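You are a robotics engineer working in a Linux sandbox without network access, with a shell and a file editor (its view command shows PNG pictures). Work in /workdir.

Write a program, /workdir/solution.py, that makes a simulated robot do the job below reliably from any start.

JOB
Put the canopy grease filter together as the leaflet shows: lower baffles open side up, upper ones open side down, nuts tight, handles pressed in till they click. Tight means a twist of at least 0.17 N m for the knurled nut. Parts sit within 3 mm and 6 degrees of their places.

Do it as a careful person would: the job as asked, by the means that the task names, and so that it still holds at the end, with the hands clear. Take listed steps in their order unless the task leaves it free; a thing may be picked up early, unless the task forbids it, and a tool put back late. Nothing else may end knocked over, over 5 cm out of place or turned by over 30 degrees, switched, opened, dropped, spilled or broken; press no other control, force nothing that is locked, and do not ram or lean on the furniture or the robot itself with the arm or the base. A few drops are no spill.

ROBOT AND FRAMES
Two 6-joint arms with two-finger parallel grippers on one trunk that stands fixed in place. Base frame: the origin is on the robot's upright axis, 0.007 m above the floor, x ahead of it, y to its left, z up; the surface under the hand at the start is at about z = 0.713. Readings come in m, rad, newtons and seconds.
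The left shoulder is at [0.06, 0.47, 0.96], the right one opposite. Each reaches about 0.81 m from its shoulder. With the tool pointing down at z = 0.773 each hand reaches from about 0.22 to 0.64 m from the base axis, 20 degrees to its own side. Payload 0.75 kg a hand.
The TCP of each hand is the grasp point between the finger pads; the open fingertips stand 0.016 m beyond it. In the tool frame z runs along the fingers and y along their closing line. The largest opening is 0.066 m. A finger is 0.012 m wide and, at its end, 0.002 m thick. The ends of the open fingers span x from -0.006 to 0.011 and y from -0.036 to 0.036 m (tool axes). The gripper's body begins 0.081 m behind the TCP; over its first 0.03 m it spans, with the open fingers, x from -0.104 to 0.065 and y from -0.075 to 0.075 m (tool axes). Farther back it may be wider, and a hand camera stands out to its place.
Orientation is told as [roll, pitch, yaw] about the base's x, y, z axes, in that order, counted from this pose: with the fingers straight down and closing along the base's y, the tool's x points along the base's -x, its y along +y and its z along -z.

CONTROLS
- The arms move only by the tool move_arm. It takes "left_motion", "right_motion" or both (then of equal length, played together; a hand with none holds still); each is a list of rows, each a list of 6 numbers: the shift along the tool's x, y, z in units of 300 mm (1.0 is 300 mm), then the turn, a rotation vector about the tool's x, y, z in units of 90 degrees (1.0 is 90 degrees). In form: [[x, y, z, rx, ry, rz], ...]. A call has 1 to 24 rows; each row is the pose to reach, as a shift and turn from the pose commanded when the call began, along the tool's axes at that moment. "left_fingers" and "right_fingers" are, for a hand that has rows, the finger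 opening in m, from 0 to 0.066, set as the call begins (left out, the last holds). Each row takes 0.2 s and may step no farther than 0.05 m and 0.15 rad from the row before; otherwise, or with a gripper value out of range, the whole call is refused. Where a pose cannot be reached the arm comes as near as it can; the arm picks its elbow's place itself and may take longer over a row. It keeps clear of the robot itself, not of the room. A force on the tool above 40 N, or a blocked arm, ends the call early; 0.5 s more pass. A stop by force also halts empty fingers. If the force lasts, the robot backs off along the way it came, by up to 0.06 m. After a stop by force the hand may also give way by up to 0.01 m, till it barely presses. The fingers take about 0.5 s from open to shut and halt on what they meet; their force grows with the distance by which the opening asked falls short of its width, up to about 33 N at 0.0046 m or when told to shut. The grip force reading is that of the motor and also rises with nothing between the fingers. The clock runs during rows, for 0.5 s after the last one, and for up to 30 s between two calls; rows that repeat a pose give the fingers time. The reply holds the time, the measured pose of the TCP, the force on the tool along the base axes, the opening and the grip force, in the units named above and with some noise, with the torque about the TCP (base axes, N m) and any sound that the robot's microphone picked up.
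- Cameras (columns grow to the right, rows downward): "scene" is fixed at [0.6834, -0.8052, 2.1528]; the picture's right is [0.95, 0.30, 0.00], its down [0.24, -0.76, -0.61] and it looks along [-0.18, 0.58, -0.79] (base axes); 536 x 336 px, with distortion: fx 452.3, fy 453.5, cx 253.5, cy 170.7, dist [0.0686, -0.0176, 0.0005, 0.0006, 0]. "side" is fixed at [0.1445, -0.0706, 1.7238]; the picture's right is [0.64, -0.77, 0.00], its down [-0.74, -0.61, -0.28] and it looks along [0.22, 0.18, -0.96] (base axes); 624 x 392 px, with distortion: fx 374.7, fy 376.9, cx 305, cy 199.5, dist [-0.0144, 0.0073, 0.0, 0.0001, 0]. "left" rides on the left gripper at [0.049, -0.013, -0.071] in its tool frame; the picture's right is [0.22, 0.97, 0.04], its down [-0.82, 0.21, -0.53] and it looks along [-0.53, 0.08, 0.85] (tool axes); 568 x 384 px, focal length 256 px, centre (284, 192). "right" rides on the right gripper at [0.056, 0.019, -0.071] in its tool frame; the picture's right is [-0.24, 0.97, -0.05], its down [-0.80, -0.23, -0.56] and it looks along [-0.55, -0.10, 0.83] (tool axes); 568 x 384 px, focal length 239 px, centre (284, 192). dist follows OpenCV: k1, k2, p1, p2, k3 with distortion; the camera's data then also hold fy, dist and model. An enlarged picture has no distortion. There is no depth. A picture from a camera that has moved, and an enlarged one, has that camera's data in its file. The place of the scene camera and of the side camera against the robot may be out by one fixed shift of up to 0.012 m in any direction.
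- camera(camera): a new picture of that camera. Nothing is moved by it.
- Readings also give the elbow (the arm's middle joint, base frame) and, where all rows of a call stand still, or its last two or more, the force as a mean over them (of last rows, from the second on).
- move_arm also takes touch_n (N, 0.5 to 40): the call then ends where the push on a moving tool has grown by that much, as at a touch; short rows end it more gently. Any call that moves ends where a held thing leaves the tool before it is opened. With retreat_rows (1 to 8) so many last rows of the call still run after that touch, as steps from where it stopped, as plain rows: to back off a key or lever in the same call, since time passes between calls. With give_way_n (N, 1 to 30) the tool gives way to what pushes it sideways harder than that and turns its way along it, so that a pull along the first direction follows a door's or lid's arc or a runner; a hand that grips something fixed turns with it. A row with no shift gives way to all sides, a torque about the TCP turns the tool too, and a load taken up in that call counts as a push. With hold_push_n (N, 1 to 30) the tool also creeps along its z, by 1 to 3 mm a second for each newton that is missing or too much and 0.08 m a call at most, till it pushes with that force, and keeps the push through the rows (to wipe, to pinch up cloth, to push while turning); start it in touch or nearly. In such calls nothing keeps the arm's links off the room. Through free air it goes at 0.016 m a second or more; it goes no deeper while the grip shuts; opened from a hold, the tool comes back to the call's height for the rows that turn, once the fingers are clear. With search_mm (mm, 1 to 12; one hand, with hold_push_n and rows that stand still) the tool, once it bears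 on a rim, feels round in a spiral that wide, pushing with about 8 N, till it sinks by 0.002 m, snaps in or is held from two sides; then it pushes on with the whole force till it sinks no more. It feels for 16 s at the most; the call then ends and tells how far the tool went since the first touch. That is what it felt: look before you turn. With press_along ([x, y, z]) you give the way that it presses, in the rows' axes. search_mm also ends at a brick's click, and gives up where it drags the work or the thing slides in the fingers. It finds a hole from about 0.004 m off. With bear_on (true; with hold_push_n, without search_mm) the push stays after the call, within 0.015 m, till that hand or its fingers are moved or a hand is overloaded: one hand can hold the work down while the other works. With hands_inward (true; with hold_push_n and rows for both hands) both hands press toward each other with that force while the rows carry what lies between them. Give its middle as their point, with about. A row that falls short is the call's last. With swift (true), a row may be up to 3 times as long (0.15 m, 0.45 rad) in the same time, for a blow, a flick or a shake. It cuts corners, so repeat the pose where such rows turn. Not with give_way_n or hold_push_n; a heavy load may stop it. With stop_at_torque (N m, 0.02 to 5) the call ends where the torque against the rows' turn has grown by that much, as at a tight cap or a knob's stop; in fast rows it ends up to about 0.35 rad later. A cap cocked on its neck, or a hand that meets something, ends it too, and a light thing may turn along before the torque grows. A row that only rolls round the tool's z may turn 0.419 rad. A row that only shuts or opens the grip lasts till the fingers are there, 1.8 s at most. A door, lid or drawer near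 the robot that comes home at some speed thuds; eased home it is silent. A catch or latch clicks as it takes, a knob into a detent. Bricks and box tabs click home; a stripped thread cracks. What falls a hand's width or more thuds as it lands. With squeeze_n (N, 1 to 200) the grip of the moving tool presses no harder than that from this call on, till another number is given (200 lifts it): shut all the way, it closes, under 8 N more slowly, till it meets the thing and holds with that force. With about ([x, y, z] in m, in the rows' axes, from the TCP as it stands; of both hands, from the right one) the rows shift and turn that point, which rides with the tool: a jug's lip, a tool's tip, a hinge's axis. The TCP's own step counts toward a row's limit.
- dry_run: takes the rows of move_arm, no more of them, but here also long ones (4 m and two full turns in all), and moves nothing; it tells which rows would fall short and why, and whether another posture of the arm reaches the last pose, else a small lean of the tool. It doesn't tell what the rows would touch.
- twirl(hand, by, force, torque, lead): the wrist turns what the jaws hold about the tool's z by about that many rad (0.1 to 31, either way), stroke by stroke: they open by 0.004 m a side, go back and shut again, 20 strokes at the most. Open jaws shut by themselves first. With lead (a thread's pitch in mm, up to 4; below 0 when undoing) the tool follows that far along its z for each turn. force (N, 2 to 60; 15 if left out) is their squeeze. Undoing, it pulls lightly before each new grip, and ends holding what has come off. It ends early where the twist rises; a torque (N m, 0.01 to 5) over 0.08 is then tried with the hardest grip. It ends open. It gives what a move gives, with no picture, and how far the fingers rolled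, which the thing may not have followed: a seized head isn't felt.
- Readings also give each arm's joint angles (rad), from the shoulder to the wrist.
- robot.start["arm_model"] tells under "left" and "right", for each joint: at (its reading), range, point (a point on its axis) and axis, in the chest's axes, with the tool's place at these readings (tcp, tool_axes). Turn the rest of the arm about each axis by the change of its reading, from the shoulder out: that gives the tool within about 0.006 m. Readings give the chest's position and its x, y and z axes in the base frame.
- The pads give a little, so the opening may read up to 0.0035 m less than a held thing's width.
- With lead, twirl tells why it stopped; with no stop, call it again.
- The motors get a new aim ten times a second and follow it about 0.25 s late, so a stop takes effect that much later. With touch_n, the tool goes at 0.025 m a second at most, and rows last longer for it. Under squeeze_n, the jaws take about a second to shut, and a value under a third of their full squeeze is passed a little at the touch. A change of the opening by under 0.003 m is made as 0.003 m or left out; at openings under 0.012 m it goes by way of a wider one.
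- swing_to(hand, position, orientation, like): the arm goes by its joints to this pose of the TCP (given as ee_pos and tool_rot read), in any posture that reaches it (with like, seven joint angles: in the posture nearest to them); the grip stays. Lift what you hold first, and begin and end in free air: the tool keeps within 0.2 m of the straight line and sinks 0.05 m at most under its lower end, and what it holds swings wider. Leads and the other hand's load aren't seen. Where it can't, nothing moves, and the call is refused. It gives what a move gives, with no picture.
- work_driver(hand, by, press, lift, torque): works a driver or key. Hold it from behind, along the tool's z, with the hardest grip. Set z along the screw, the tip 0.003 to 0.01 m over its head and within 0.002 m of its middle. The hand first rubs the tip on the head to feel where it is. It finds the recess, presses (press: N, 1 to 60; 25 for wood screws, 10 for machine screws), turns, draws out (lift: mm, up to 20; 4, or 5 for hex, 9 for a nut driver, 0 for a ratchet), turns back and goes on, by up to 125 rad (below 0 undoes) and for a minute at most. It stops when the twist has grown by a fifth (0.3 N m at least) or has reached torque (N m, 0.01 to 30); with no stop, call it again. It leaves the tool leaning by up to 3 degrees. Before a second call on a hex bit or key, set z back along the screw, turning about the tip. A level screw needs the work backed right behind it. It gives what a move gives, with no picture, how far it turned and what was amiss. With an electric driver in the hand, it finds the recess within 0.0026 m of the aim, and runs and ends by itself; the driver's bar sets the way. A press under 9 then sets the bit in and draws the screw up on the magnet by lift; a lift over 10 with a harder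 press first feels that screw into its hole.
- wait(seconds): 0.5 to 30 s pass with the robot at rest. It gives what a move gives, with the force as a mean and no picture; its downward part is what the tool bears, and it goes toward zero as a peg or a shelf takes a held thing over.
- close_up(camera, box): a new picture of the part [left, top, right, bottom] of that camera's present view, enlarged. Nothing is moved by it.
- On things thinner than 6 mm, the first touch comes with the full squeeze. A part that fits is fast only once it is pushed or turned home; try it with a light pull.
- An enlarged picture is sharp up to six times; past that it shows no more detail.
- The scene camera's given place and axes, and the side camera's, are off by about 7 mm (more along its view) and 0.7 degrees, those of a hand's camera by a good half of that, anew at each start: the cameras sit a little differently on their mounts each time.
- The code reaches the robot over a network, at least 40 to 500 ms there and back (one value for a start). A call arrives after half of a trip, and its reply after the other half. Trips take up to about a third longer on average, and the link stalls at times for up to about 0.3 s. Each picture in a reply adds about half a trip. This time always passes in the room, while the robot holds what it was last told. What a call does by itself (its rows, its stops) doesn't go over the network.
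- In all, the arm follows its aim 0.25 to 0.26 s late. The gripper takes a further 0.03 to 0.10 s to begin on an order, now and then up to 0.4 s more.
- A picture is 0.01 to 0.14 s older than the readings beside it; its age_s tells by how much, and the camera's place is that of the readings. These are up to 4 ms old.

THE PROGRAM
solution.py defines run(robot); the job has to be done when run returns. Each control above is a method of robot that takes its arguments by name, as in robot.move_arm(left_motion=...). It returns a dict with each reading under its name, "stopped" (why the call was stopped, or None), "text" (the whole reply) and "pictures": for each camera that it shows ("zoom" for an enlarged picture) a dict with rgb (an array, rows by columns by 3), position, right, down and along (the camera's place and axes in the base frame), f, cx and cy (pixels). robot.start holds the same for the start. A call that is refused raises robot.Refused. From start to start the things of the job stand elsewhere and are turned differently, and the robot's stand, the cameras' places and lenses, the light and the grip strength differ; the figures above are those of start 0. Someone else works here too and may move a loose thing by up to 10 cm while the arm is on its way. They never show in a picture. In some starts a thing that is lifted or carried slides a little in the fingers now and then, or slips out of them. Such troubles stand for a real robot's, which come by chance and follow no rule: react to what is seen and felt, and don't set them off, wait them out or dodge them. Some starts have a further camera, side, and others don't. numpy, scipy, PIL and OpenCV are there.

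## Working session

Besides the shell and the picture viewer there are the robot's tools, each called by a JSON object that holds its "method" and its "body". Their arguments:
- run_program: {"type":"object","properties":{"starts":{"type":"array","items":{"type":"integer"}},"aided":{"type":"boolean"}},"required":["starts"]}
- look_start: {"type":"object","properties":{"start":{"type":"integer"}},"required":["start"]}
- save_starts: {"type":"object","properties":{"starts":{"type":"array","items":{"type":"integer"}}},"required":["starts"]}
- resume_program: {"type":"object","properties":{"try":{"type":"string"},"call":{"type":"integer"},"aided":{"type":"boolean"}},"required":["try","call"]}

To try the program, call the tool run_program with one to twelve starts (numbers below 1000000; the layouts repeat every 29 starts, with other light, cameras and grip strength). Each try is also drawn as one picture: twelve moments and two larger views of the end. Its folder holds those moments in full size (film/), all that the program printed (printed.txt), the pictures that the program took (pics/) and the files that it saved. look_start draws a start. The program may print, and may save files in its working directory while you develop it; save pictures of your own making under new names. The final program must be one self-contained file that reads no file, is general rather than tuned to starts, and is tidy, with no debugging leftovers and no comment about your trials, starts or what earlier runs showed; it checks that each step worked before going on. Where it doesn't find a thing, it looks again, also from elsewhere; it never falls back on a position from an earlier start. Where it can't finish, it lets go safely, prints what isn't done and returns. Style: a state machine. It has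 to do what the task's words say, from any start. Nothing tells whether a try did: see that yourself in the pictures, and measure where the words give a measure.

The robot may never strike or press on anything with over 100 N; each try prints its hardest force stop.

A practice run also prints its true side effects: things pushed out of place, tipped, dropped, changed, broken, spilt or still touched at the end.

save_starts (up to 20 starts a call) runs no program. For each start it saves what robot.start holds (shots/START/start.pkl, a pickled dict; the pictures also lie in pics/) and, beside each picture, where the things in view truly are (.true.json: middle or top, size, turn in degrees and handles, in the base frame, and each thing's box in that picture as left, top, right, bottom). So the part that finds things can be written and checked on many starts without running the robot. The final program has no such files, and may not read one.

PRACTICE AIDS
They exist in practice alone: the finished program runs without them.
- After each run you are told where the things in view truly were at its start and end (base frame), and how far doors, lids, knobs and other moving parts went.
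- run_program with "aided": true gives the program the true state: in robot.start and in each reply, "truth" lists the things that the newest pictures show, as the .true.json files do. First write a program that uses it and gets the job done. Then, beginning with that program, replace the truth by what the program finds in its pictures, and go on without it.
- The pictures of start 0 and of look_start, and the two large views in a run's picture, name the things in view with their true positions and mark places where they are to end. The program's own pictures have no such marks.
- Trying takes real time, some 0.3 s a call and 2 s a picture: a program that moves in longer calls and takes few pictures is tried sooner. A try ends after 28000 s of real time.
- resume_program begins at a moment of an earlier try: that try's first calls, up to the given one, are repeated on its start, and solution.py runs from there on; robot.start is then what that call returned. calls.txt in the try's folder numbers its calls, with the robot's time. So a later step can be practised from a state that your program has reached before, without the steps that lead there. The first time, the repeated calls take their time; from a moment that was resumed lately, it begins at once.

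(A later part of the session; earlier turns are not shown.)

```bash
cd /workdir && cat dev_head.py dev_tail.py; cat src/0*.py src/1*.py src/2*.py
```

```text
import os
os.environ['OPENBLAS_NUM_THREADS'] = '1'
import builtins, pickle, time, traceback
import numpy as np
np.set_printoptions(precision=2, suppress=True, linewidth=200)
SC = np.array([.001] * 3 + [np.pi / 180] * 3)
DEV = dict(n=0, log=None, view=None, bodies=lambda: [], snaps=[], calls=[])
def print(*a):
    if DEV['log'] is None: return builtins.print(*a)
    builtins.print(DEV['n'], *a, file=DEV['log'], flush=True)


class Proxy:
    def __init__(s, robot):
        DEV['robot'] = robot
    def __getattr__(s, name):
        if name.startswith('__'): raise AttributeError(name)
        f = getattr(DEV['robot'], name)
        if name in ('start', 'Refused'): return f
        def call(**kw):
            snap()
            r = f(**kw); DEV['n'] += 1
            DEV['calls'].append((DEV['n'], name, kw, {k: v for k, v in r.items() if k != 'pictures'}))
            extra = [l for l in r['text'].split('\n')[1:] if not l.startswith(('left_', 'right_', 'chest', 't:', 'left joint', 'right joint'))]
            if name != 'close_up' and (r['stopped'] or 'heard' in r): print('  <', name, (r['stopped'] or '')[:75], r.get('heard', ''))
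            return r
        return call
_close_up = close_up
def close_up(*a):
    DEV['view'] = v = _close_up(*a); v.n = DEV['n']; return v
def snap():
    v = DEV['view']
    if v is not None:
        DEV['snaps'].append(dict(n=v.n, pose=v.pose, free=np.packbits(v.free[::4, ::4], 1), cam=v.arm.name if hasattr(v, 'arm') else 'fixed', bodies=[(b.kind, b.pose) for b in DEV['bodies']()], tag=DEV.get('tag')))
    DEV['view'] = None
def dump():
    pickle.dump(dict(snaps=DEV['snaps'], calls=DEV['calls'], data=DEV.get('data')), open('rec.pkl', 'wb'))
def run(robot):
    DEV['log'] = open('log.txt', 'w'); t = time.time()
    try: main(Proxy(robot))
    except Exception:
        print(traceback.format_exc()); builtins.print(traceback.format_exc()[-350:])
    snap(); dump(); builtins.print('calls', DEV['n'], 'real', int(time.time() - t), 'cpu', int(time.process_time()))
import collections
import copy
import itertools

import cv2
import numpy as np
from scipy.linalg import block_diag
from scipy.spatial.transform import Rotation

cv2.setNumThreads(1)

MM = 0.001
DEG = np.pi / 180
UP = np.array([0.0, 0.0, 1.0])
RANDOM = np.random.default_rng(0)


# ---------------------------------------------------------------------------
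# Rigid motions. A pose is a 4 x 4 matrix; a step is a shift and a rotation
# vector, both along the base axes, about the pose's own origin.
# ---------------------------------------------------------------------------

def turn(vector):
    vector = np.asarray(vector, float)
    return cv2.Rodrigues(vector)[0] if vector.ndim == 1 else Rotation.from_rotvec(vector).as_matrix()


def turn_vector(matrix):
    return Rotation.from_matrix(matrix).as_rotvec()


def rot_x(angle):
    return turn(np.multiply.outer(angle, [1, 0, 0]))


def rot_y(angle):
    return turn(np.multiply.outer(angle, [0, 1, 0]))


def rot_z(angle):
    return turn(np.multiply.outer(angle, [0, 0, 1]))


def pose(position=(0, 0, 0), rotation=np.eye(3)):
    result = np.zeros((*np.broadcast_shapes(np.shape(position)[:-1], np.shape(rotation)[:-2]), 4, 4))
    result[..., :3, :3], result[..., :3, 3], result[..., 3, 3] = rotation, position, 1
    return result


def inv(place):
    return pose(-place[:3, :3].T @ place[:3, 3], place[:3, :3].T)


def apply(place, points):
    return np.asarray(points, float) @ place[:3, :3].T + place[:3, 3]


def carried(places, points):
    """The points as each of many poses would carry them."""
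    return np.asarray(points) @ places[..., :3, :3].swapaxes(-1, -2) + places[..., None, :3, 3]


def stepped(place, step):
    return pose(place[:3, 3] + step[:3], turn(step[3:]) @ place[:3, :3])


def step_between(start, end):
    return np.r_[end[:3, 3] - start[:3, 3], turn_vector(end[:3, :3] @ start[:3, :3].T)]


def shifted(place, shift):
    return pose(place[:3, 3] + shift, place[:3, :3])


def raised(place, height):
    return shifted(place, height * UP)


def heading(place):
    return np.arctan2(place[1, 0], place[0, 0])


def levelled(rotation):
    """The nearest rotation that has one of its axes upright."""
    axis = np.abs(rotation[2]).argmax()
    lean = cross(rotation[:, axis] * np.sign(rotation[2, axis]), UP)
    return turn(unit(lean) * np.arcsin(norm(lean))) @ rotation


def wrap(angle, period=2 * np.pi):
    return (angle + period / 2) % period - period / 2


def norm(vectors):
    return np.sqrt((np.asarray(vectors) ** 2).sum(-1))


def unit(vectors):
    return vectors / np.maximum(norm(vectors), 1e-12)[..., None]


def cross(a, b):
    return np.stack([a[..., 1] * b[..., 2] - a[..., 2] * b[..., 1],
                     a[..., 2] * b[..., 0] - a[..., 0] * b[..., 2],
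                     a[..., 0] * b[..., 1] - a[..., 1] * b[..., 0]], -1)


def lever(offset):
    """Maps a step about one point to the same motion told about point + offset."""
    x, y, z = offset
    result = np.eye(6)
    result[:3, 3:] = [[0, z, -y], [-z, 0, x], [y, -x, 0]]
    return result


def spread(shift_mm, turn_deg, axes=None):
    """Covariance of a step, from its standard deviations along the given axes."""
    sigma = np.r_[np.ones(3) * shift_mm * MM, np.ones(3) * turn_deg * DEG]
    root = np.kron(np.eye(2), np.eye(3) if axes is None else axes) * sigma
    return root @ root.T


# ---------------------------------------------------------------------------
# Shapes: unions of convex prisms, with sample points along their real edges.
# ---------------------------------------------------------------------------

class Prism:
    """A convex outline (mm, counter-clockwise) drawn out along one axis; it may taper to another."""

    def __init__(self, outline, low, high, axis=2, smooth=False, taper=None):
        order = [(axis + 1) % 3, (axis + 2) % 3, axis]
        bottom, top = np.zeros((2, len(outline), 3))
        bottom[:, order] = np.c_[np.array(outline), np.full(len(outline), low)] * MM
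        top[:, order] = np.c_[np.array(outline if taper is None else taper), np.full(len(outline), high)] * MM
        cap = np.eye(3)[axis]
        sides = unit(cross(np.roll(bottom, -1, 0) - bottom, top - bottom))
        self.corners = np.r_[bottom, top]
        self.bounds = self.corners.min(0), self.corners.max(0)
        self.normals = np.r_[sides, [cap, -cap]]
        self.offsets = np.r_[(sides * bottom).sum(1), high * MM, -low * MM]
        self.square = np.abs(self.normals).max(1).min() > 0.9999
        self.edges = []
        for i, side in enumerate(sides):
            j = (i + 1) % len(sides)
            self.edges += [(bottom[i], bottom[j], side, -cap, False),
                           (top[i], top[j], side, cap, False),
                           (bottom[i], top[i], side, sides[i - 1], smooth)]

    def contains(self, points):
        return (points @ self.normals.T < self.offsets).all(-1)


def box(x, y, z):
    (x0, x1), (y0, y1) = sorted(x), sorted(y)
    return Prism([(x0, y0), (x1, y0), (x1, y1), (x0, y1)], *sorted(z))


def circle(x, y, radius, count):
    angles = (np.arange(count) + 0.5) * 2 * np.pi / count
    radius = radius * 1.5 / (0.5 + np.cos(np.pi / count))
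    return np.c_[x + radius * np.cos(angles), y + radius * np.sin(angles)]


def cylinder(x, y, radius, z, count=12):
    return Prism(circle(x, y, radius, count), *z, smooth=True)


def hole(x, y, radius, z, facing=1):
    rim = np.c_[circle(x, y, radius, 12), np.full(12, z)] * MM
    inward = unit(np.array([x, y, z]) * MM - (rim + np.roll(rim, -1, 0)) / 2)
    return [(a, b, facing * UP, unit(facing * UP + 0.01 * side), False)
            for a, b, side in zip(rim, np.roll(rim, -1, 0), inward)]


def tooth(middle, width, low, high, bevel):
    left, right = middle - width / 2, middle + width / 2
    return np.array([(left, low), (right, low), (right, high - bevel), (right - bevel, high),
                     (left + bevel, high), (left, high - bevel)])


def chamfered(x, y, cut):
    (x0, x1), (y0, y1) = x, y
    return [(x0 + cut, y0), (x1 - cut, y0), (x1, y0 + cut), (x1, y1 - cut),
            (x1 - cut, y1), (x0 + cut, y1), (x0, y1 - cut), (x0, y0 + cut)]


class Shape:
    """A rounded shape shows no edges but its silhouette; the bulk is what a hand has to keep clear of."""

    def __init__(self, solids, holes=(), spacing=1.5 * MM, rounded=False, bulk=None):
        self.solids = solids
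        corners = np.concatenate([s.corners for s in solids])
        self.low, self.high = corners.min(0), corners.max(0)
        self.corners = np.array(list(itertools.product(*zip(self.low, self.high))))
        self.boxes = np.float32([s.bounds for s in solids])
        self.bulk = np.float32([s.bounds for s in bulk] if bulk else [(self.low, self.high)])
        edges = [e for s in solids for e in s.edges]
        solid_edges = len(edges)
        edges += [e for rim in holes for e in rim]
        start, end, first, second, smooth = map(np.array, zip(*edges))
        counts = np.maximum(1, np.round(norm(end - start) / spacing)).astype(int)
        edge = np.repeat(np.arange(len(edges)), counts)
        share = np.concatenate([(np.arange(n) + 0.5) / n for n in counts])
        points = start[edge] + share[:, None] * (end - start)[edge]
        along = unit(end - start)[edge]
        real = (edge >= solid_edges) | self.creased(points, first[edge], cross(along, first[edge]))
        self.edge, self.share = edge[real], share[real]
        self.start, self.end = start, end
        self.points, self.along = points[real], along[real]
        self.first, self.second, self.smooth = first[self.edge], second[self.edge], smooth[self.edge] | rounded

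    def creased(self, points, u, v):
        """False where the union of the solids is flat or closed round an edge."""
        angles = (np.arange(16) + 0.5) * np.pi / 8
        ring = points[:, None] + 0.1 * MM * (np.cos(angles)[:, None] * u[:, None]
                                             + np.sin(angles)[:, None] * v[:, None])
        inside = np.zeros(ring.shape[:2], bool)
        for solid, (low, high) in zip(self.solids, self.boxes):
            near = ((points > low - MM) & (points < high + MM)).all(1)
            inside[near] |= solid.contains(ring[near])
        return inside.sum(1) % 8 != 0

    def hides(self, points, eye):
        """Which points are hidden from the eye; all in the shape's own axes."""
        hidden = np.zeros(len(points), bool)
        rays = unit(eye - points) + 1e-9
        points = points + 0.4 * MM * rays
        a, b = (self.low - points) / rays, (self.high - points) / rays
        near = np.flatnonzero(np.maximum(np.minimum(a, b).max(1), 0) < np.maximum(a, b).min(1))
        if not len(near):
            return hidden
        points, rays = points[near], rays[near]
        enter, leave = np.float32(0), np.float32(9)
        for k, (start, ray) in enumerate(zip(points.T.astype(np.float32), rays.T.astype(np.float32))):
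            a, b = (self.boxes[:, :, k].T[:, :, None] - start) / ray
            enter, leave = np.maximum(enter, np.minimum(a, b)), np.minimum(leave, np.maximum(a, b))
        for solid, struck in zip(self.solids, leave - enter > 0.1 * MM):
            index = np.flatnonzero(struck)
            if len(index) and not solid.square:
                rate = rays[index] @ solid.normals.T
                reach = (solid.offsets - points[index] @ solid.normals.T) / rate
                depth = np.where(rate > 0, reach, 9).min(1) - np.where(rate < 0, reach, 0).max(1)
                index = index[depth > 0.1 * MM]
            hidden[near[index]] = True
        return hidden

    def distance(self, points):
        """How far points lie from the bulk; below zero inside."""
        def from_box(points, low, high):
            x, y, z = (np.maximum(low[k] - points[..., k], points[..., k] - high[k]) for k in range(3))
            outside = np.sqrt(np.maximum(x, 0) ** 2 + np.maximum(y, 0) ** 2 + np.maximum(z, 0) ** 2)
            return outside + np.minimum(np.maximum(np.maximum(x, y), z), 0)

        result = from_box(points, self.low, self.high)
        near = result < 25 * MM
        if len(self.bulk) > 1 and near.any():
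            points = points[near]
            result[near] = np.min([from_box(points, *bounds) for bounds in self.bulk], 0)
        return resultcat: 'src/0*.py': No such file or directory
```

```bash
cd /workdir && cat src/3*.py src/4*.py
```

```text
# ---------------------------------------------------------------------------
# The kit, in mm. Each part has its origin under its middle and its length
# along x; the frame has its baffles along x.
# ---------------------------------------------------------------------------

SIDES = (-1, 1)
PITCH = 48
STUD_X, STUD_Y, STUD_TOP = 85, 125, 49.5
PIN_X = 35


def frame_shape():
    main, details, rows = [], [], []
    for a in SIDES:
        main += [box((a * 100, a * 97), (-142, 142), (0, 27.7)), box((-100, 100), (a * 142, a * 139), (0, 27.7)),
                 box((a * 73, a * 100), (-142, 142), (0, 2)), box((-100, 100), (a * 118, a * 142), (0, 2))]
        main += [cylinder(a * STUD_X, b * STUD_Y, 3, (16, STUD_TOP - 1)) for b in SIDES]
        details += [cylinder(a * STUD_X, b * STUD_Y, 6.1, (2, 16)) for b in SIDES]
        details += [Prism(tooth((k - 2.5) * PITCH, 16.4, 2, 15.2, 2), *sorted((a * 76, a * 94)), axis=0)
                    for k in range(6)]
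        rows.append(box((a * 76, a * 94), (-130, 130), (0, 15.2)))
    return Shape(main + details, bulk=main + rows)


def baffle_shape():
    bend = np.array([(12.8, 0), (13.9, 0.3), (14.7, 1.1), (15, 2.2), (13.9, 2.2), (12.8, 1.1)])
    return Shape([box((-96.2, 96.2), (-12.8, 12.8), (0, 1.1))]
                 + [Prism(bend[::a] * [a, 1], -96.2, 96.2, axis=0, smooth=True) for a in SIDES]
                 + [box((-96.2, 96.2), (a * 15, a * 13.9), (2.2, 13.8)) for a in SIDES])


def comb_shape():
    teeth = [Prism(tooth((k - 2) * PITCH, 16.4, 4, 17.6, 2)[::-1, ::-1], -9, 9, axis=1) for k in range(5)]
    sleeves = [cylinder(a * STUD_Y, 0, 7.8, (4, 18), 16) for a in SIDES]
    return Shape([box((-137, 137), (-9, 9), (0, 4)), *teeth, *sleeves],
                 [hole(a * STUD_Y, 0, 4.1, 18) for a in SIDES])


def strip_shape():
    return Shape([box((-137, 137), (-9, 9), (0, 8))],
                 [hole(a * x, 0, radius, 8) for a in SIDES for x, radius in ((STUD_Y, 3.75), (PIN_X, 3.5))])


def nut_shape():
    return Shape([cylinder(0, 0, 11.2, (0, 11.8), 24)], [hole(0, 0, 3.25, 11.8)], 0.8 * MM)


def handle_shape():
    bar = Prism(chamfered((-5, 5), (17.5, 27.5), 1.2), -40.2, 40.2, axis=0)
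    posts = [Prism(chamfered((a * PIN_X - 5, a * PIN_X + 5), (-5, 5), 0.4), 0, 19) for a in SIDES]
    pins = [cylinder(a * PIN_X, 0, 2.9, (-6, 0)) for a in SIDES]
    return Shape([bar, *posts, *pins], spacing=MM, rounded=True, bulk=[bar, *posts, *pins])


def block_shape():
    return Shape([box((-50, 50), (-30, 30), (0, 10))], [hole(a * PIN_X, b * 18, 4, 10) for a in SIDES for b in SIDES])


def finger_shape(opening, sections):
    """Both fingers in the tool's axes; a section gives z, the ends in x, and the faces in y."""
    def outline(section, side):
        _, x0, x1, *faces = section
        y0, y1 = sorted(side * (y + opening / 2 / MM) for y in faces)
        return [(x0, y0), (x1, y0), (x1, y1), (x0, y1)]

    return Shape([Prism(outline(back, side), back[0], front[0], taper=outline(front, side))
                  for side in SIDES for front, back in zip(sections, sections[1:])], spacing=0.7 * MM, rounded=True)


FINGER = [(16, -1.5, 8.45, -0.08, 1.6), (-30, -17.75, 17.3, 4.4, 22.4), (-43, -22.5, 22, 5.5, 28),
          (-52, -26, 29, 6, 30), (-81, -36, 29, 7, 36)]

SHAPES = {"frame": frame_shape(), "baffle": baffle_shape(), "comb": comb_shape(), "strip": strip_shape(),
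          "nut": nut_shape(), "handle": handle_shape(), "block": block_shape()}

UPSIDE_DOWN = pose([0, 0, 13.8 * MM], rot_x(np.pi))


def seat_at(x, y, z, degrees=0):
    return pose(np.array([x, y, z]) * MM, rot_z(degrees * DEG))


# The leaflet's steps. A part meets its guides at the entry height over its seat, and is held down to the release height.
Step = collections.namedtuple("Step", "name kind seats entry release")
STEPS = [
    Step("lower baffles", "baffle", [seat_at(0, k * PITCH, 2) for k in range(-2, 3)], 26 * MM, 2 * MM),
    Step("combs", "comb", [seat_at(a * STUD_X, 0, 16, 90) for a in SIDES], 34 * MM, 6 * MM),
    Step("upper baffles", "baffle", [seat_at(0, (k + 0.5) * PITCH, 20.5) @ UPSIDE_DOWN for k in range(-2, 2)], 14 * MM, 0),
    Step("clamp strips", "strip", [seat_at(a * STUD_X, 0, 34.5, 90) for a in SIDES], 15.5 * MM, MM),
    Step("nuts", "nut", [seat_at(a * STUD_X, b * STUD_Y, 42.5) for a in SIDES for b in SIDES], 9 * MM, 8 * MM),
    Step("handles", "handle", [seat_at(a * STUD_X, 0, 42.5, 90) for a in SIDES], 7 * MM, 3 * MM),
]


# ---------------------------------------------------------------------------
# Vision: the edges of the shapes are fitted to the edges in the pictures.
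# ---------------------------------------------------------------------------

class Body:
    def __init__(self, kind, place, shape=None):
        self.kind, self.shape, self.pose = kind, shape or SHAPES[kind], place
        self.riders = {}

    def move_to(self, place):
        self.pose = place
        for rider, seat in self.riders.items():
            rider.pose = place @ seat

    @property
    def middle(self):
        return apply(self.pose, (self.shape.low + self.shape.high) / 2)

    @property
    def core(self):
        """Points along the body's middle line."""
        half = (self.shape.high[0] - self.shape.low[0]) / 2 - 6 * MM
        return self.middle + np.outer(np.linspace(-half, half, int(half / (4 * MM)) + 1), self.pose[:3, 0])

    @property
    def corners(self):
        return apply(self.pose, self.shape.corners)

    @property
    def skin(self):
        """Points along the long edges of the box round the body."""
        return np.concatenate(np.linspace(self.corners[:4], self.corners[4:], len(self.core) + 1))

    @property
    def upright(self):
        return self.pose[2, 2] > 0.7

    def top_near(self, point):
        skin = self.skin
        apart = np.abs((skin - point) @ self.pose[:3, 0])
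        return skin[apart < apart.min() + 10 * MM, 2].max()

    def distance(self, points):
        return self.shape.distance(apply(inv(self.pose), points))


class View:
    """A picture without distortion and the pose of the camera that took it."""

    def __init__(self, picture, place=None):
        self.rgb = np.ascontiguousarray(picture["rgb"])
        self.focal = picture["f"]
        self.centre = np.array([picture["cx"], picture["cy"]]) - 0.5
        self.size = np.array(self.rgb.shape[1::-1])
        self.pose = camera_pose(picture) if place is None else place
        self.free = np.ones(self.rgb.shape[:2], np.uint8)
        self.tone = np.log(cv2.GaussianBlur(self.rgb.astype(np.float32), (0, 0), 0.6) + 25)
        self.edges = self.distances = None

    def project(self, points):
        local = (points - self.pose[:3, 3]) @ self.pose[:3, :3]
        return self.centre + self.focal * local[..., :2] / np.maximum(local[..., 2:], 0.005)

    def rays(self, pixels):
        local = (np.asarray(pixels) - self.centre) / self.focal
        return local @ self.pose[:3, :2].T + self.pose[:3, 2]

    def on_level(self, pixels, height):
        rays = self.rays(pixels)
        return self.pose[:3, 3] + rays * (height - self.pose[2, 3]) / np.minimum(rays[..., 2:], -1e-3)

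    def shows(self, pixels, margin=3):
        inside = ((pixels >= margin) & (pixels <= self.size - 1 - margin)).all(-1)
        column, row = np.clip(pixels[inside], 0, self.size - 1).astype(int).T
        inside[inside] = self.free[row, column] > 0
        return inside

    def sample(self, pixels, image=None):
        pixels = pixels.astype(np.float32)
        return cv2.remap(self.tone if image is None else image, pixels[..., 0], pixels[..., 1],
                         cv2.INTER_LINEAR, borderMode=cv2.BORDER_REPLICATE)

    def gradient(self, points, directions):
        """How far each point's picture moves along a direction, per metre that it is shifted."""
        local = (points - self.pose[:3, 3]) @ self.pose[:3, :3]
        slope = np.c_[directions, -(directions * local[:, :2]).sum(1) / local[:, 2]]
        return (slope * self.focal / local[:, 2:]) @ self.pose[:3, :3].T


def camera_pose(picture):
    u, _, v = np.linalg.svd(np.c_[picture["right"], picture["down"], picture["along"]])
    return pose(picture["position"], u @ v)


class Outline:
    """Points on the edges of a body that a view should show, and what it shows near them."""

    def __init__(self, view, body, others=(), gap=4.0, margin=3):
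        self.view, self.body = view, body
        shape = body.shape
        eye = apply(inv(body.pose), view.pose[:3, 3])
        sight = eye - shape.points
        first = np.einsum("ij,ij->i", sight, shape.first) > 0
        second = np.einsum("ij,ij->i", sight, shape.second) > 0
        index = np.flatnonzero(np.where(shape.smooth, first ^ second, first | second))
        pixels = view.project(apply(body.pose, shape.points[index]))
        shown = view.shows(pixels, margin)
        index, pixels = index[shown], pixels[shown]
        run = view.project(apply(body.pose, shape.points[index] + 1.5 * MM * shape.along[index])) - pixels
        kept = np.flatnonzero(np.diff(np.cumsum(np.minimum(norm(run), gap)) // gap, prepend=0) > 0)
        kept = kept[~shape.hides(shape.points[index[kept]], eye)]
        for other in others:
            if other is not body and len(kept):
                back = inv(other.pose)
                points = apply(back @ body.pose, shape.points[index[kept]])
                kept = kept[~other.shape.hides(points, apply(back, view.pose[:3, 3]))]
        self.index, self.pixels = index[kept], pixels[kept]
        self.local = shape.points[self.index]
        self.run = unit(run[kept])
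        self.across = self.run[:, ::-1] * [1, -1]
        self.rim = (first ^ second)[self.index]

    def __len__(self):
        return len(self.index)

    def search(self, reach):
        """Finds the contrast steps within so many pixels across each point."""
        steps = np.arange(-reach - 2, reach + 3.0)
        line = self.pixels[:, None] + steps[:, None] * self.across[:, None]
        profile = sum(self.view.sample(line + k * self.run[:, None]) for k in (-1.5, 0, 1.5)) / 3
        change = profile[:, 2:] - profile[:, :-2]
        grey = change.mean(2, keepdims=True)
        contrast = np.sqrt(grey[..., 0] ** 2 + 2 * ((change - grey) ** 2).sum(2))
        before, here, after = contrast[:, :-2], contrast[:, 1:-1], contrast[:, 2:]
        peak = (here > before) & (here >= after)
        self.found = steps[2:-2] + np.where(peak, 0.5 * (after - before) / (2 * here - before - after + 1e-9), 0)
        self.strength = peak * np.clip((here - 0.02) / (here + 0.06), 0, 1)
        return self

    def residuals(self, sigma):
        """Weights, distances to the edges found, and their slopes for a step about the base's origin."""
        points = apply(self.body.pose, self.local)
        moved = ((self.view.project(points) - self.pixels) * self.across).sum(1)
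        distance = self.found - moved[:, None]
        vote = self.strength * np.exp(-0.5 * (distance / sigma) ** 2)
        total = vote.sum(1)
        slope = self.view.gradient(points, self.across)
        return total / (total + 0.25), (vote * distance).sum(1) / (total + 1e-9), np.c_[slope, cross(points, slope)]

    def support(self, sigma=1.0):
        """For each point, how well the picture bears it out (0 to 1)."""
        if not len(self):
            return np.zeros(0)
        self.search(int(2 * sigma) + 1)
        return (np.minimum(2 * self.strength, 1) * np.exp(-0.5 * (self.found / sigma) ** 2)).max(1)


class Unknown:
    """Views or bodies that may be off by one common step about a pivot."""

    def __init__(self, members, covariance, pivot=None):
        self.members = members if isinstance(members, list) else [members]
        self.pivot = np.array(self.members[0].pose[:3, 3] if pivot is None else pivot)
        self.prior = self.covariance = covariance
        self.total = np.zeros(6)

    def move(self, step):
        motion = stepped(pose(self.pivot), step) @ pose(-self.pivot)
        for member in self.members:
            member.pose = motion @ member.pose
        self.pivot = self.pivot + step[:3]
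        self.total = self.total + step

    def slopes(self, outline, slopes):
        sign = (outline.body in self.members) - (outline.view in self.members)
        return sign * slopes @ lever(-self.pivot)


def fit(views, bodies, unknowns, others=(), sigmas=(4, 2, 1, 0.7), gap=4.0):
    """Moves the unknowns till the bodies' edges lie on those in the views."""
    others = list(dict.fromkeys([*bodies, *others]))
    size = 6 * len(unknowns)
    prior = np.zeros((size, size))
    for k, unknown in enumerate(unknowns):
        prior[6 * k:6 * k + 6, 6 * k:6 * k + 6] = np.linalg.inv(unknown.prior)
    for sigma in sigmas:
        outlines = [Outline(v, b, others, max(gap, 1.5 * sigma)) for v in views for b in bodies]
        outlines = [o.search(int(2.5 * sigma) + 1) for o in outlines if len(o)]
        for _ in range(5):
            matrix, pull = prior.copy(), -prior @ np.concatenate([u.total for u in unknowns])
            for outline in outlines:
                weight, distance, slopes = outline.residuals(sigma)
                slopes = np.concatenate([u.slopes(outline, slopes) for u in unknowns], 1)
                weighted = slopes.T * weight / (2 * sigma) ** 2
                matrix += weighted @ slopes
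                pull += weighted @ distance
            for unknown, step in zip(unknowns, np.linalg.solve(matrix, pull).reshape(-1, 6)):
                unknown.move(1.3 * step)
    covariance = np.linalg.inv(matrix)
    for k, unknown in enumerate(unknowns):
        unknown.covariance = covariance[6 * k:6 * k + 6, 6 * k:6 * k + 6]


def agreement(views, bodies, others=(), sigma=1.0):
    """Share of the bodies' edges that the views bear out, and the number of points tried."""
    others = list(dict.fromkeys([*bodies, *others]))
    support = np.concatenate([Outline(v, b, others).support(sigma) for v in views for b in bodies])
    return support.sum() / (len(support) + 3), len(support)


def edge_distances(view):
    """At half size and for eight directions: how many pixels away the nearest such edge is."""
    if view.distances is None:
        tone = cv2.resize(view.tone, None, fx=0.5, fy=0.5, interpolation=cv2.INTER_AREA)
        grey = tone.mean(2, keepdims=True)
        tone = 1000 * (grey + 2 * (tone - grey))
        dx, dy = cv2.Sobel(tone, -1, 1, 0), cv2.Sobel(tone, -1, 0, 1)
        edges = cv2.Canny(dx.astype(np.int16), dy.astype(np.int16), 250, 500, L2gradient=True) > 0
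        edges &= view.free[::2, ::2][:edges.shape[0], :edges.shape[1]] > 0
        sector = np.arctan2(2 * (dx * dy).sum(2), (dx * dx - dy * dy).sum(2)) * 4 / np.pi
        view.distances = np.array([
            cv2.distanceTransform(np.uint8(~(edges & (np.abs(wrap(sector - k, 8)) < 1))), cv2.DIST_L2, 3)
            for k in range(8)]) * 2
    return view.distances


def hunt(views, bodies, unknown, others=(), tries=1500):
    """Coarse search over all that the unknown may be off by; returns the best few steps."""
    others = list(dict.fromkeys([*bodies, *others]))
    random = np.random.default_rng(0)
    outlines = [o for o in (Outline(v, b, others, 6.0) for v in views for b in bodies) if len(o)]
    if not outlines:
        return [np.zeros(6)]
    stride = sum(map(len, outlines)) // 160 + 1
    terms = []
    for outline in outlines:
        view, points = outline.view, apply(outline.body.pose, outline.local[::stride])
        sector = np.round(np.arctan2(*outline.across[::stride].T[::-1]) * 8 / np.pi).astype(int) % 8
        slopes = [unknown.slopes(outline, np.c_[np.tile(axis, (len(points), 1)), cross(points, axis)])
                  for axis in view.pose[:3, :3].T]
        terms.append((view, sector, apply(inv(view.pose), points).T.astype(np.float32), np.float32(slopes)))

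    def score(steps, blur):
        total = 0
        for view, sector, local, slopes in terms:
            x, y, z = local[:, :, None] + slopes @ steps.T.astype(np.float32)
            scale = np.float32(view.focal / 2) / np.maximum(z, np.float32(0.005))
            distances = edge_distances(view)
            column = (x * scale + np.float32(view.centre[0] / 2 + 0.25)).astype(np.int32)
            row = (y * scale + np.float32(view.centre[1] / 2 + 0.25)).astype(np.int32)
            inside = (column >= 0) & (column < distances.shape[2] - 1) & (row >= 0) & (row < distances.shape[1] - 1)
            column, row = column * inside, row * inside
            inside &= view.free[2 * row, 2 * column] > 0
            near = 1 / (1 + (distances[sector[:, None], row, column] / np.float32(blur)) ** 2)
            total = total + np.where(inside, near, np.float32(0.4)).sum(0)
        return total

    root = np.linalg.cholesky(unknown.prior)
    motion = np.concatenate([(v.focal * (s[:2] - s[2] * (p[:2] / p[2])[..., None]) / p[2][:, None]).reshape(-1, 6)
                             for v, _, p, s in terms]) @ root
    sway, axes = np.linalg.eigh(2 * motion.T @ motion / len(motion))
    sway = np.sqrt(np.maximum(sway, 1e-9))
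    draws = random.normal(size=(tries, 6)) * 1.2
    draws[0] = 0
    blur = max(sway.max() / 4, 3.0)
    while True:
        merit = score(draws @ axes.T @ root.T, blur) - 0.5 * (draws ** 2).sum(1)
        best = []
        for _ in range(12):
            best.append(draws[merit.argmax()])
            merit[norm((draws - best[-1]) * sway) < max(blur, 4)] -= 1000
        if blur < 1.6:
            return [root @ axes @ draw for draw in best[:3]]
        draws = np.repeat(best, 40, 0) + random.normal(size=(480, 6)) * np.minimum(0.5, 0.6 * blur / sway)
        draws[::40] = best
        blur *= 0.75


def locate(views, bodies, unknown, others=(), tries=1500, keep=2):
    """Coarse search and fit in one; returns the agreement and the number of points behind it."""
    poses, pivot = [m.pose for m in unknown.members], unknown.pivot
    results = []
    for step in hunt(views, bodies, unknown, others, tries)[:keep]:
        for member, place in zip(unknown.members, poses):
            member.pose = place
        unknown.pivot, unknown.total = pivot, np.zeros(6)
        unknown.move(step)
        fit(views, bodies, [unknown], others, (2.5, 1.2), 7.0)
        share = agreement(views, bodies, others)[0]
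        results.append((share, [m.pose for m in unknown.members], unknown.pivot, unknown.total))
        if share > 0.7:
            break
    _, poses, unknown.pivot, unknown.total = max(results, key=lambda result: result[0])
    for member, place in zip(unknown.members, poses):
        member.pose = place
    fit(views, bodies, [unknown], others, (0.8,))
    return agreement(views, bodies, others)
```

```bash
cd /workdir && cat src/5*.py
```

```text
# ---------------------------------------------------------------------------
# Finding parts. The edges of many views are laid onto level planes, where
# those of that height add up; matches in them are then tried on the views.
# ---------------------------------------------------------------------------

CELL = 1.5 * MM


def edge_pixels(view):
    """The view's edge pixels, the direction in which each edge runs, and its strength."""
    if view.edges is None:
        grey = view.tone.mean(2, keepdims=True)
        tone = cv2.GaussianBlur(1000 * (grey + 2 * (view.tone - grey)), (0, 0), 0.7)
        dx, dy = cv2.Scharr(tone, -1, 1, 0, scale=0.25), cv2.Scharr(tone, -1, 0, 1, scale=0.25)
        edges = cv2.Canny(dx.astype(np.int16), dy.astype(np.int16), 150, 300, L2gradient=True)
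        found = np.nonzero(edges * view.free)
        sine, cosine = (cv2.GaussianBlur(x.sum(2), (0, 0), 1.2)[found] for x in (2 * dx * dy, dx * dx - dy * dy))
        angle, size = np.arctan2(sine, cosine) / 2, np.hypot(sine, cosine) ** 0.5
        view.edges = np.c_[found[::-1]], np.c_[-np.sin(angle), np.cos(angle)], size / (size + 200)
    return view.edges


class Evidence:
    def __init__(self, views, low, high, level):
        self.low, self.planes = np.asarray(low), {}
        self.size = ((np.asarray(high) - self.low) / CELL / 4).astype(int) * 4
        grid = np.stack(np.meshgrid(*[np.arange(1.5, n, 4) for n in self.size]), -1) * CELL + self.low
        grid = np.dstack([grid, np.full(grid.shape[:2], level + 10 * MM)])
        cover, records = 0, []
        for view in views:
            cover = cover + sharpness(view.pose, view.focal, grid) * view.shows(view.project(grid), 0)
            pixels, run, strength = edge_pixels(view)
            points = view.on_level(pixels, level)
            run = (view.on_level(pixels + run / np.abs(run).max(1, keepdims=True), level) - points) @ [1, 1j, 0]
            vote = strength * sharpness(view.pose, view.focal, points) * np.minimum(np.abs(run) / CELL, 3) * np.exp(2j * np.angle(run))
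            records.append((points, (view.pose[:3, 3] - points) / (view.pose[2, 3] - level), vote))
        self.points, self.rise, self.votes = map(np.concatenate, zip(*records))
        self.cover = cv2.resize(np.float32(cover), tuple(self.size))

    def cells(self, points):
        column, row = np.moveaxis(np.clip((points[..., :2] - self.low) / CELL + 0.5, 0, self.size - 1).astype(int), -1, 0)
        return row * self.size[0] + column

    def plane(self, height):
        """Per cell, the mean edge at this height, as a complex number at twice the edge's angle."""
        key = round((height - self.points[0, 2]) / (2 * MM))
        if key not in self.planes:
            cells = self.cells(self.points + key * 2 * MM * self.rise)
            total = np.dstack([np.bincount(cells, part, self.size.prod()).reshape(self.size[::-1])
                               for part in (self.votes.real, self.votes.imag)]).astype(np.float32)
            total[[0, -1]] = total[:, [0, -1]] = 0
            self.planes[key] = cv2.GaussianBlur(total, (0, 0), 1.0) * 2.5 / (self.cover[..., None] + 0.1)
        return self.planes[key]

    def matches(self, body, count):
        """The best places for a body, which is given as it lies but at x = y = 0."""
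        shape = body.shape
        points, along = apply(body.pose, shape.points), shape.along @ body.pose[:3, :3].T
        up = body.pose[2, :3]
        shown = (np.abs(along[:, 2]) < 0.5) & ((shape.first @ up > 0.1) != (shape.second @ up > 0.1))
        shown |= np.minimum(shape.first @ up, shape.second @ up) > 0.99
        shown &= ~shape.hides(shape.points, 9 * up)
        points, angles = points[shown], np.angle(along[shown] @ [1, 1j, 0])
        flat = points @ [1, 1j, 0]
        weights = np.where(np.abs(np.cos(angles)) < 0.7, 2.5 if np.ptp(points[:, 0]) > 0.15 else 1, 1)
        order = np.argsort(np.angle(flat - flat.mean()))
        chosen = order[np.searchsorted(np.cumsum(weights[order]), (np.arange(90) + 0.5) / 90 * weights.sum())]

        def merit(origins, yaws, chosen):
            total = 0
            for k in chosen:
                spot = origins + flat[k] * yaws
                cells = self.cells(np.stack([spot.real, spot.imag], -1))
                edge = self.plane(points[k, 2]).view(np.complex64).ravel()[cells]
                total = total + np.clip((edge * (yaws * yaws * np.exp(2j * angles[k])).conj()).real, -0.1, 0.5)
            return total / len(chosen)

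        origins, yaws = [], []
        for anchor in chosen[7::15]:
            plane = cv2.GaussianBlur(self.plane(points[anchor, 2]), (0, 0), 1.0).view(np.complex64)[..., 0]
            rows, columns = np.nonzero(np.abs(self.plane(points[anchor, 2]).view(np.complex64)[..., 0]) > 0.3)
            for side in SIDES:
                yaws.append(side * np.exp(1j * (np.angle(plane[rows, columns]) / 2 - angles[anchor])))
                origins.append(self.low @ [1, 1j] + (columns + 1j * rows) * CELL - flat[anchor] * yaws[-1])
        origins, yaws = np.concatenate(origins), np.concatenate(yaws)
        best = np.argsort(-merit(origins, yaws, chosen[::5]))[:3000]
        origins, yaws = origins[best], yaws[best]
        merits = merit(origins, yaws, chosen)
        places = []
        while len(places) < count and len(merits) and merits.max() > 0.15:
            k = merits.argmax()
            places.append(pose((origins[k].real, origins[k].imag, 0), rot_z(np.angle(yaws[k]))) @ body.pose)
            DEV.setdefault('merit', {})[id(places[-1])] = merits[k]  #dev
            apart = (origins + flat.mean() * yaws - origins[k] - flat.mean() * yaws[k]) / yaws[k]
            merits[(np.abs(apart.real) < 0.4 * np.ptp(points[:, 0])) & (np.abs(apart.imag) < 6 * MM)] = 0
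        return places


def sharpness(camera, focal, points):
    """From 0 to 1: how finely a camera shows a level surface at these points."""
    sight = camera[..., :3, 3] - points
    grain = norm(sight) ** 2 / np.maximum(sight[..., 2], MM) / focal
    return 1 / (1 + (grain / (1.5 * MM)) ** 3)


def best_views(views, body, count=5):
    points = apply(body.pose, body.shape.points[::len(body.shape.points) // 40])
    worth = np.array([(sharpness(view.pose, view.focal, points) * view.shows(view.project(points))).mean() for view in views])
    return [views[k] for k in np.argsort(-worth)[:count] if worth[k] > max(0.1, 0.3 * worth.max())]


def tinted(view, kind):
    """For handles, the view with all but blue left out."""
    if kind != "handle":
        return view
    if not hasattr(view, "blue"):
        view.blue = copy.copy(view)
        view.blue.tone = np.dstack([np.clip(view.tone[..., 2] - view.tone[..., 0], 0.15, 0.6)] * 3)
        view.blue.edges = view.blue.distances = None
    view.blue.pose = view.pose
    return view.blue


def brightness(views, body):
    return np.median([np.median(view.sample(view.project(body.core)[None], view.rgb)) for view in views])


def likeness(views, body, others, sigma=1.3):
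    """From 0 to 1: how well the views bear out both the long and the short edges of a body."""
    outlines = [Outline(tinted(view, body.kind), body, others) for view in views]
    support = np.concatenate([outline.support(sigma) for outline in outlines])
    along = np.abs(body.shape.along[np.concatenate([outline.index for outline in outlines])])
    return np.sqrt(np.prod([support[group].sum() / (group.sum() + 2) for group in (along[:, :2] > 0.7).T]))


def relief(view, baffle, others):
    """How unevenly a baffle's top is shaded when seen from the side; None if the view can't tell."""
    x, y = np.meshgrid(np.arange(-80, 81, 8) * MM, np.arange(-10, 11) * MM)
    top = apply(baffle.pose, np.dstack([x, y, np.full(x.shape, baffle.shape.high[2] * baffle.upright)]))
    pixels, eye = view.project(top), view.pose[:3, 3]
    shown = view.shows(pixels)
    for other in others:
        back = inv(other.pose)
        shown &= ~other.shape.hides(apply(back, top.reshape(-1, 3) - 2 * MM * UP), apply(back, eye)).reshape(x.shape)
    _, aside, above = apply(inv(baffle.pose), eye)
    if shown.all(0).sum() < 5 or not 0.4 < abs(aside / above) < 1.7:
        return None
    profile = view.sample(pixels[:, shown.all(0)]).mean(2)
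    return np.ptp(np.median(profile - profile.mean(0), 1))


KIT = {"comb": 2, "block": 1, "handle": 2, "strip": 2, "baffle": 9, "nut": 4}
LEAST_LIKENESS = {"comb": 0.5, "block": 0.5, "handle": 0.45, "strip": 0.58, "baffle": 0.6, "nut": 0.64}
STANCES = {"baffle": [np.eye(4), UPSIDE_DOWN],
           "handle": [pose([0, 0, 10 * MM]), pose([0, 0, 5 * MM], rot_x(np.pi / 2)),
                      pose([0, 0, 11 * MM], rot_x(np.pi / 2))]}


class Table:
    """What lies where: the frame, the loose parts, and the fitted parts with their seats in the frame."""

    def __init__(self, frame):
        self.frame, self.level, self.parts, self.fitted = frame, frame.pose[2, 3], [], {}
        self.wall = pose([0, 0.59, 0])
        self.leaflet = pose([0.58, 0.2, 0], rot_z(-np.pi / 2))
        self.area = None

    @property
    def assembly(self):
        return [self.frame, *self.fitted]

    @property
    def bodies(self):
        return self.assembly + self.parts

    def of_kind(self, kind):
        return [part for part in self.parts if part.kind == kind]

    def missing(self, kind):
        return KIT[kind] - sum(body.kind == kind for body in self.bodies)

    def set_frame(self, place):
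        self.frame.pose = pose([*place[:2, 3], self.level], rot_z(heading(place)))
        for part, seat in self.fitted.items():
            part.pose = self.frame.pose @ seat

    def beside_frame(self, points):
        """How far points lie beside the frame, seen from above; below zero over it."""
        return (np.abs(apply(inv(self.frame.pose), points)) - self.frame.shape.high)[..., :2].max(-1)

    def way_round(self, start, end):
        """The corners by which to go round the frame instead of over it."""
        corners = apply(self.frame.pose, np.array([(-1, -1, 0), (1, -1, 0), (1, 1, 0), (-1, 1, 0)]) * (self.frame.shape.high + 0.025))
        ways = [list(way) for count in range(4) for way in itertools.permutations(corners, count)]

        def cost(way):
            points = np.linspace([start, *way], [*way, end], 30)
            risk = 1 + 8 * (self.beside_frame(points) < 0.012).mean(0)
            return (risk * norm((points[-1] - points[0])[:, :2])).sum()

        return min(ways, key=cost)

    def overlaps(self, body):
        return any(min(other.distance(body.core).min(), 1 if other is self.frame else body.distance(other.core).min())
                   < (1 if "handle" in (body.kind, other.kind) else 6) * MM
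                   for other in self.bodies if other is not body)

    def near(self, body):
        """The bodies that may hide some of this one."""
        return [other for other in self.bodies if other is not body and other.distance(body.core).min() < 45 * MM]

    def find(self, views, low, high):
        """Adds the parts still missing that the views show between these corners."""
        plain = Evidence(views, low, high, self.level)
        for kind in filter(self.missing, KIT):
            evidence = plain if kind != "handle" else Evidence([tinted(v, kind) for v in views], low, high, self.level)
            found = []
            for stance in STANCES.get(kind, [np.eye(4)]):
                for place in evidence.matches(Body(kind, raised(stance, self.level)), 3 * self.missing(kind) + 8):
                    body = Body(kind, place)
                    best = best_views(views, body)
                    if best and not self.overlaps(body):
                        doubt = spread(3, [10, 5, 5], place[:3, :3]) if kind == "handle" else spread([3, 3, 0.6], [0.2, 0.2, 2])
                        fit([tinted(v, kind) for v in best], [body], [Unknown(body, doubt, body.middle)], self.near(body), (3, 2, 1.2), 6.0)
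                        found.append((likeness(best, body, self.near(body)), body))
            out, missing = [], self.missing(kind)  #dev
            for share, body in sorted(found, key=lambda item: -item[0]):
                if not self.overlaps(body): out.append('%.2f' % share)  #dev
                if share > LEAST_LIKENESS[kind] and self.missing(kind) and not self.overlaps(body):
                    self.parts.append(body)
            print(kind, *out[:missing], '|', *out[missing:missing + 1])  #dev

    def check_face(self, views, baffle):
        """Corrects which way up a baffle lies; tells whether the views show that."""
        reliefs = [relief(view, baffle, self.near(baffle)) for view in best_views(views, baffle, 10)]
        reliefs = [value for value in reliefs if value is not None]
        if reliefs and (np.median(reliefs) > 0.11) != baffle.upright:
            print('flip', baffle.middle, np.array(reliefs))  #dev
            baffle.pose = baffle.pose @ UPSIDE_DOWN
            doubt = spread([6, 1, 0.5], [0.2, 0.2, 0.5], baffle.pose[:3, :3])
            locate(best_views(views, baffle), [baffle], Unknown(baffle, doubt), self.near(baffle))
        return bool(reliefs)

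    def find_bounds(self, views):
        """Finds the foot of the wall on the left and that of the leaflet behind the parts."""
        corners = np.concatenate([body.corners for body in self.bodies])
        line = Body("line", pose(self.level * UP), Shape([box((-205, 205), (0, 0.3), (0, 0.3))], spacing=4 * MM))

        def foot(low, high, way, play):
            for place in Evidence(views, low, high, self.level).matches(line, 40):
                turned = wrap(heading(place) - way, np.pi)
                place = pose(place[:3, 3], rot_z(way + turned))
                x, y, _ = apply(inv(place), corners).T
                if abs(turned) < play and -0.12 < y[np.abs(x) < 0.17].max(initial=-1) < 6 * MM:
                    yield place

        x, y, _ = self.frame.pose[:3, 3]
        self.wall = next(foot((0.15, corners[:, 1].max() - 0.05), (0.9, 0.9), 0, 0.35), pose([0, corners[:, 1].max(), 0]))
        across = heading(self.wall) - np.pi / 2
        self.leaflet = next((place for place in foot((x + 0.12, -0.15), (0.9, 0.6), across, 0.07) if abs(place[1, 3] - y) < 0.13),
                            pose([corners[np.abs(corners[:, 1] - y) < 0.17, 0].max(), y, 0], rot_z(across)))
        corners = np.r_[corners, apply(self.leaflet, [(-0.35, -0.005, 0), (0.35, -0.005, 0)])]
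        self.area = cv2.convexHull(np.float32(corners[:, :2]))[:, 0]
        print("bounds", [(v[:2, 3], round(heading(v) / DEG)) for v in (self.wall, self.leaflet)])  #dev

    def room(self, points):
        """How far points stay from the wall, the leaning leaflet and the robot's own base plate."""
        wall = -apply(inv(self.wall), points)[..., 1]
        local = apply(inv(self.leaflet), points)
        leaflet = np.maximum(np.abs(local[..., 0]) - 0.22, 0.6 * (points[..., 2] - self.level) - 0.8 * local[..., 1])
        plate = np.maximum(points[..., 0] - 0.175, points[..., 2] - 0.86)
        return np.minimum(np.minimum(wall, leaflet), plate)

    def distance(self, points, ignore=()):
        """How far points stay from the room and all things in it, up to 25 mm."""
        result = np.minimum(self.room(points), 25 * MM)
        x, y, z = np.moveaxis(points, -1, 0)
        for body in self.bodies:
            if body not in ignore:
                low, high = body.corners.min(0) - 25 * MM, body.corners.max(0) + 25 * MM
                near = (z < high[2]) & (y > low[1]) & (y < high[1]) & (x > low[0]) & (x < high[0])
                if near.any():
                    result[near] = np.minimum(result[near], body.distance(points[near]))
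        return result

    def clearance(self, places, opening, ignore=()):
        """How much room a hand has at each of these poses; it needs more, the farther from its fingertips."""
        points = carried(places, HULL + opening * HULL_OPENING)
        above_table = np.where(HULL_OPENING[:, 1] == 0, points[..., 2] - self.level, 1)
        return (np.minimum(self.distance(points, ignore), above_table) - 0.04 * (TIP[2] - HULL[:, 2])).min(-1)

    def free_spots(self, part, up, count=40000):
        """Poses at which the part, with this direction of it upright, would lie clear of all else; and by how much."""
        cell, low = 2 * MM, self.area.min(0) - 0.2
        free = np.zeros(((np.ptp(self.area, axis=0) + 0.4) / cell).astype(int)[::-1], np.uint8)
        cv2.fillConvexPoly(free, np.int32((self.area - low) / cell), 1)
        for body in self.bodies:
            if body is not part and body not in part.riders:
                cv2.fillConvexPoly(free, cv2.convexHull(np.int32((body.corners[:, :2] - low) / cell)), 0)
        lying = Body(part.kind, pose(rotation=rot_x(np.arctan2(up[1], up[2]))))
        lying.pose = shifted(lying.pose, -np.r_[lying.middle[:2], lying.corners[:, 2].min()])
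        spots = np.c_[RANDOM.uniform(self.area.min(0), self.area.max(0), (count, 2)), np.full(count, self.level)]
        places = pose(spots, rot_z(RANDOM.uniform(-np.pi, np.pi, count)))
        distances = cv2.distanceTransform(free, cv2.DIST_L2, 3) * cell
        for points in (lying.corners, lying.skin):
            column, row = np.moveaxis((carried(places, points)[..., :2] - low) / cell, -1, 0).astype(int)
            room = distances[row, column].min(1)
            places, room = places[room > 5 * MM], room[room > 5 * MM]
        return places @ lying.pose, room
```

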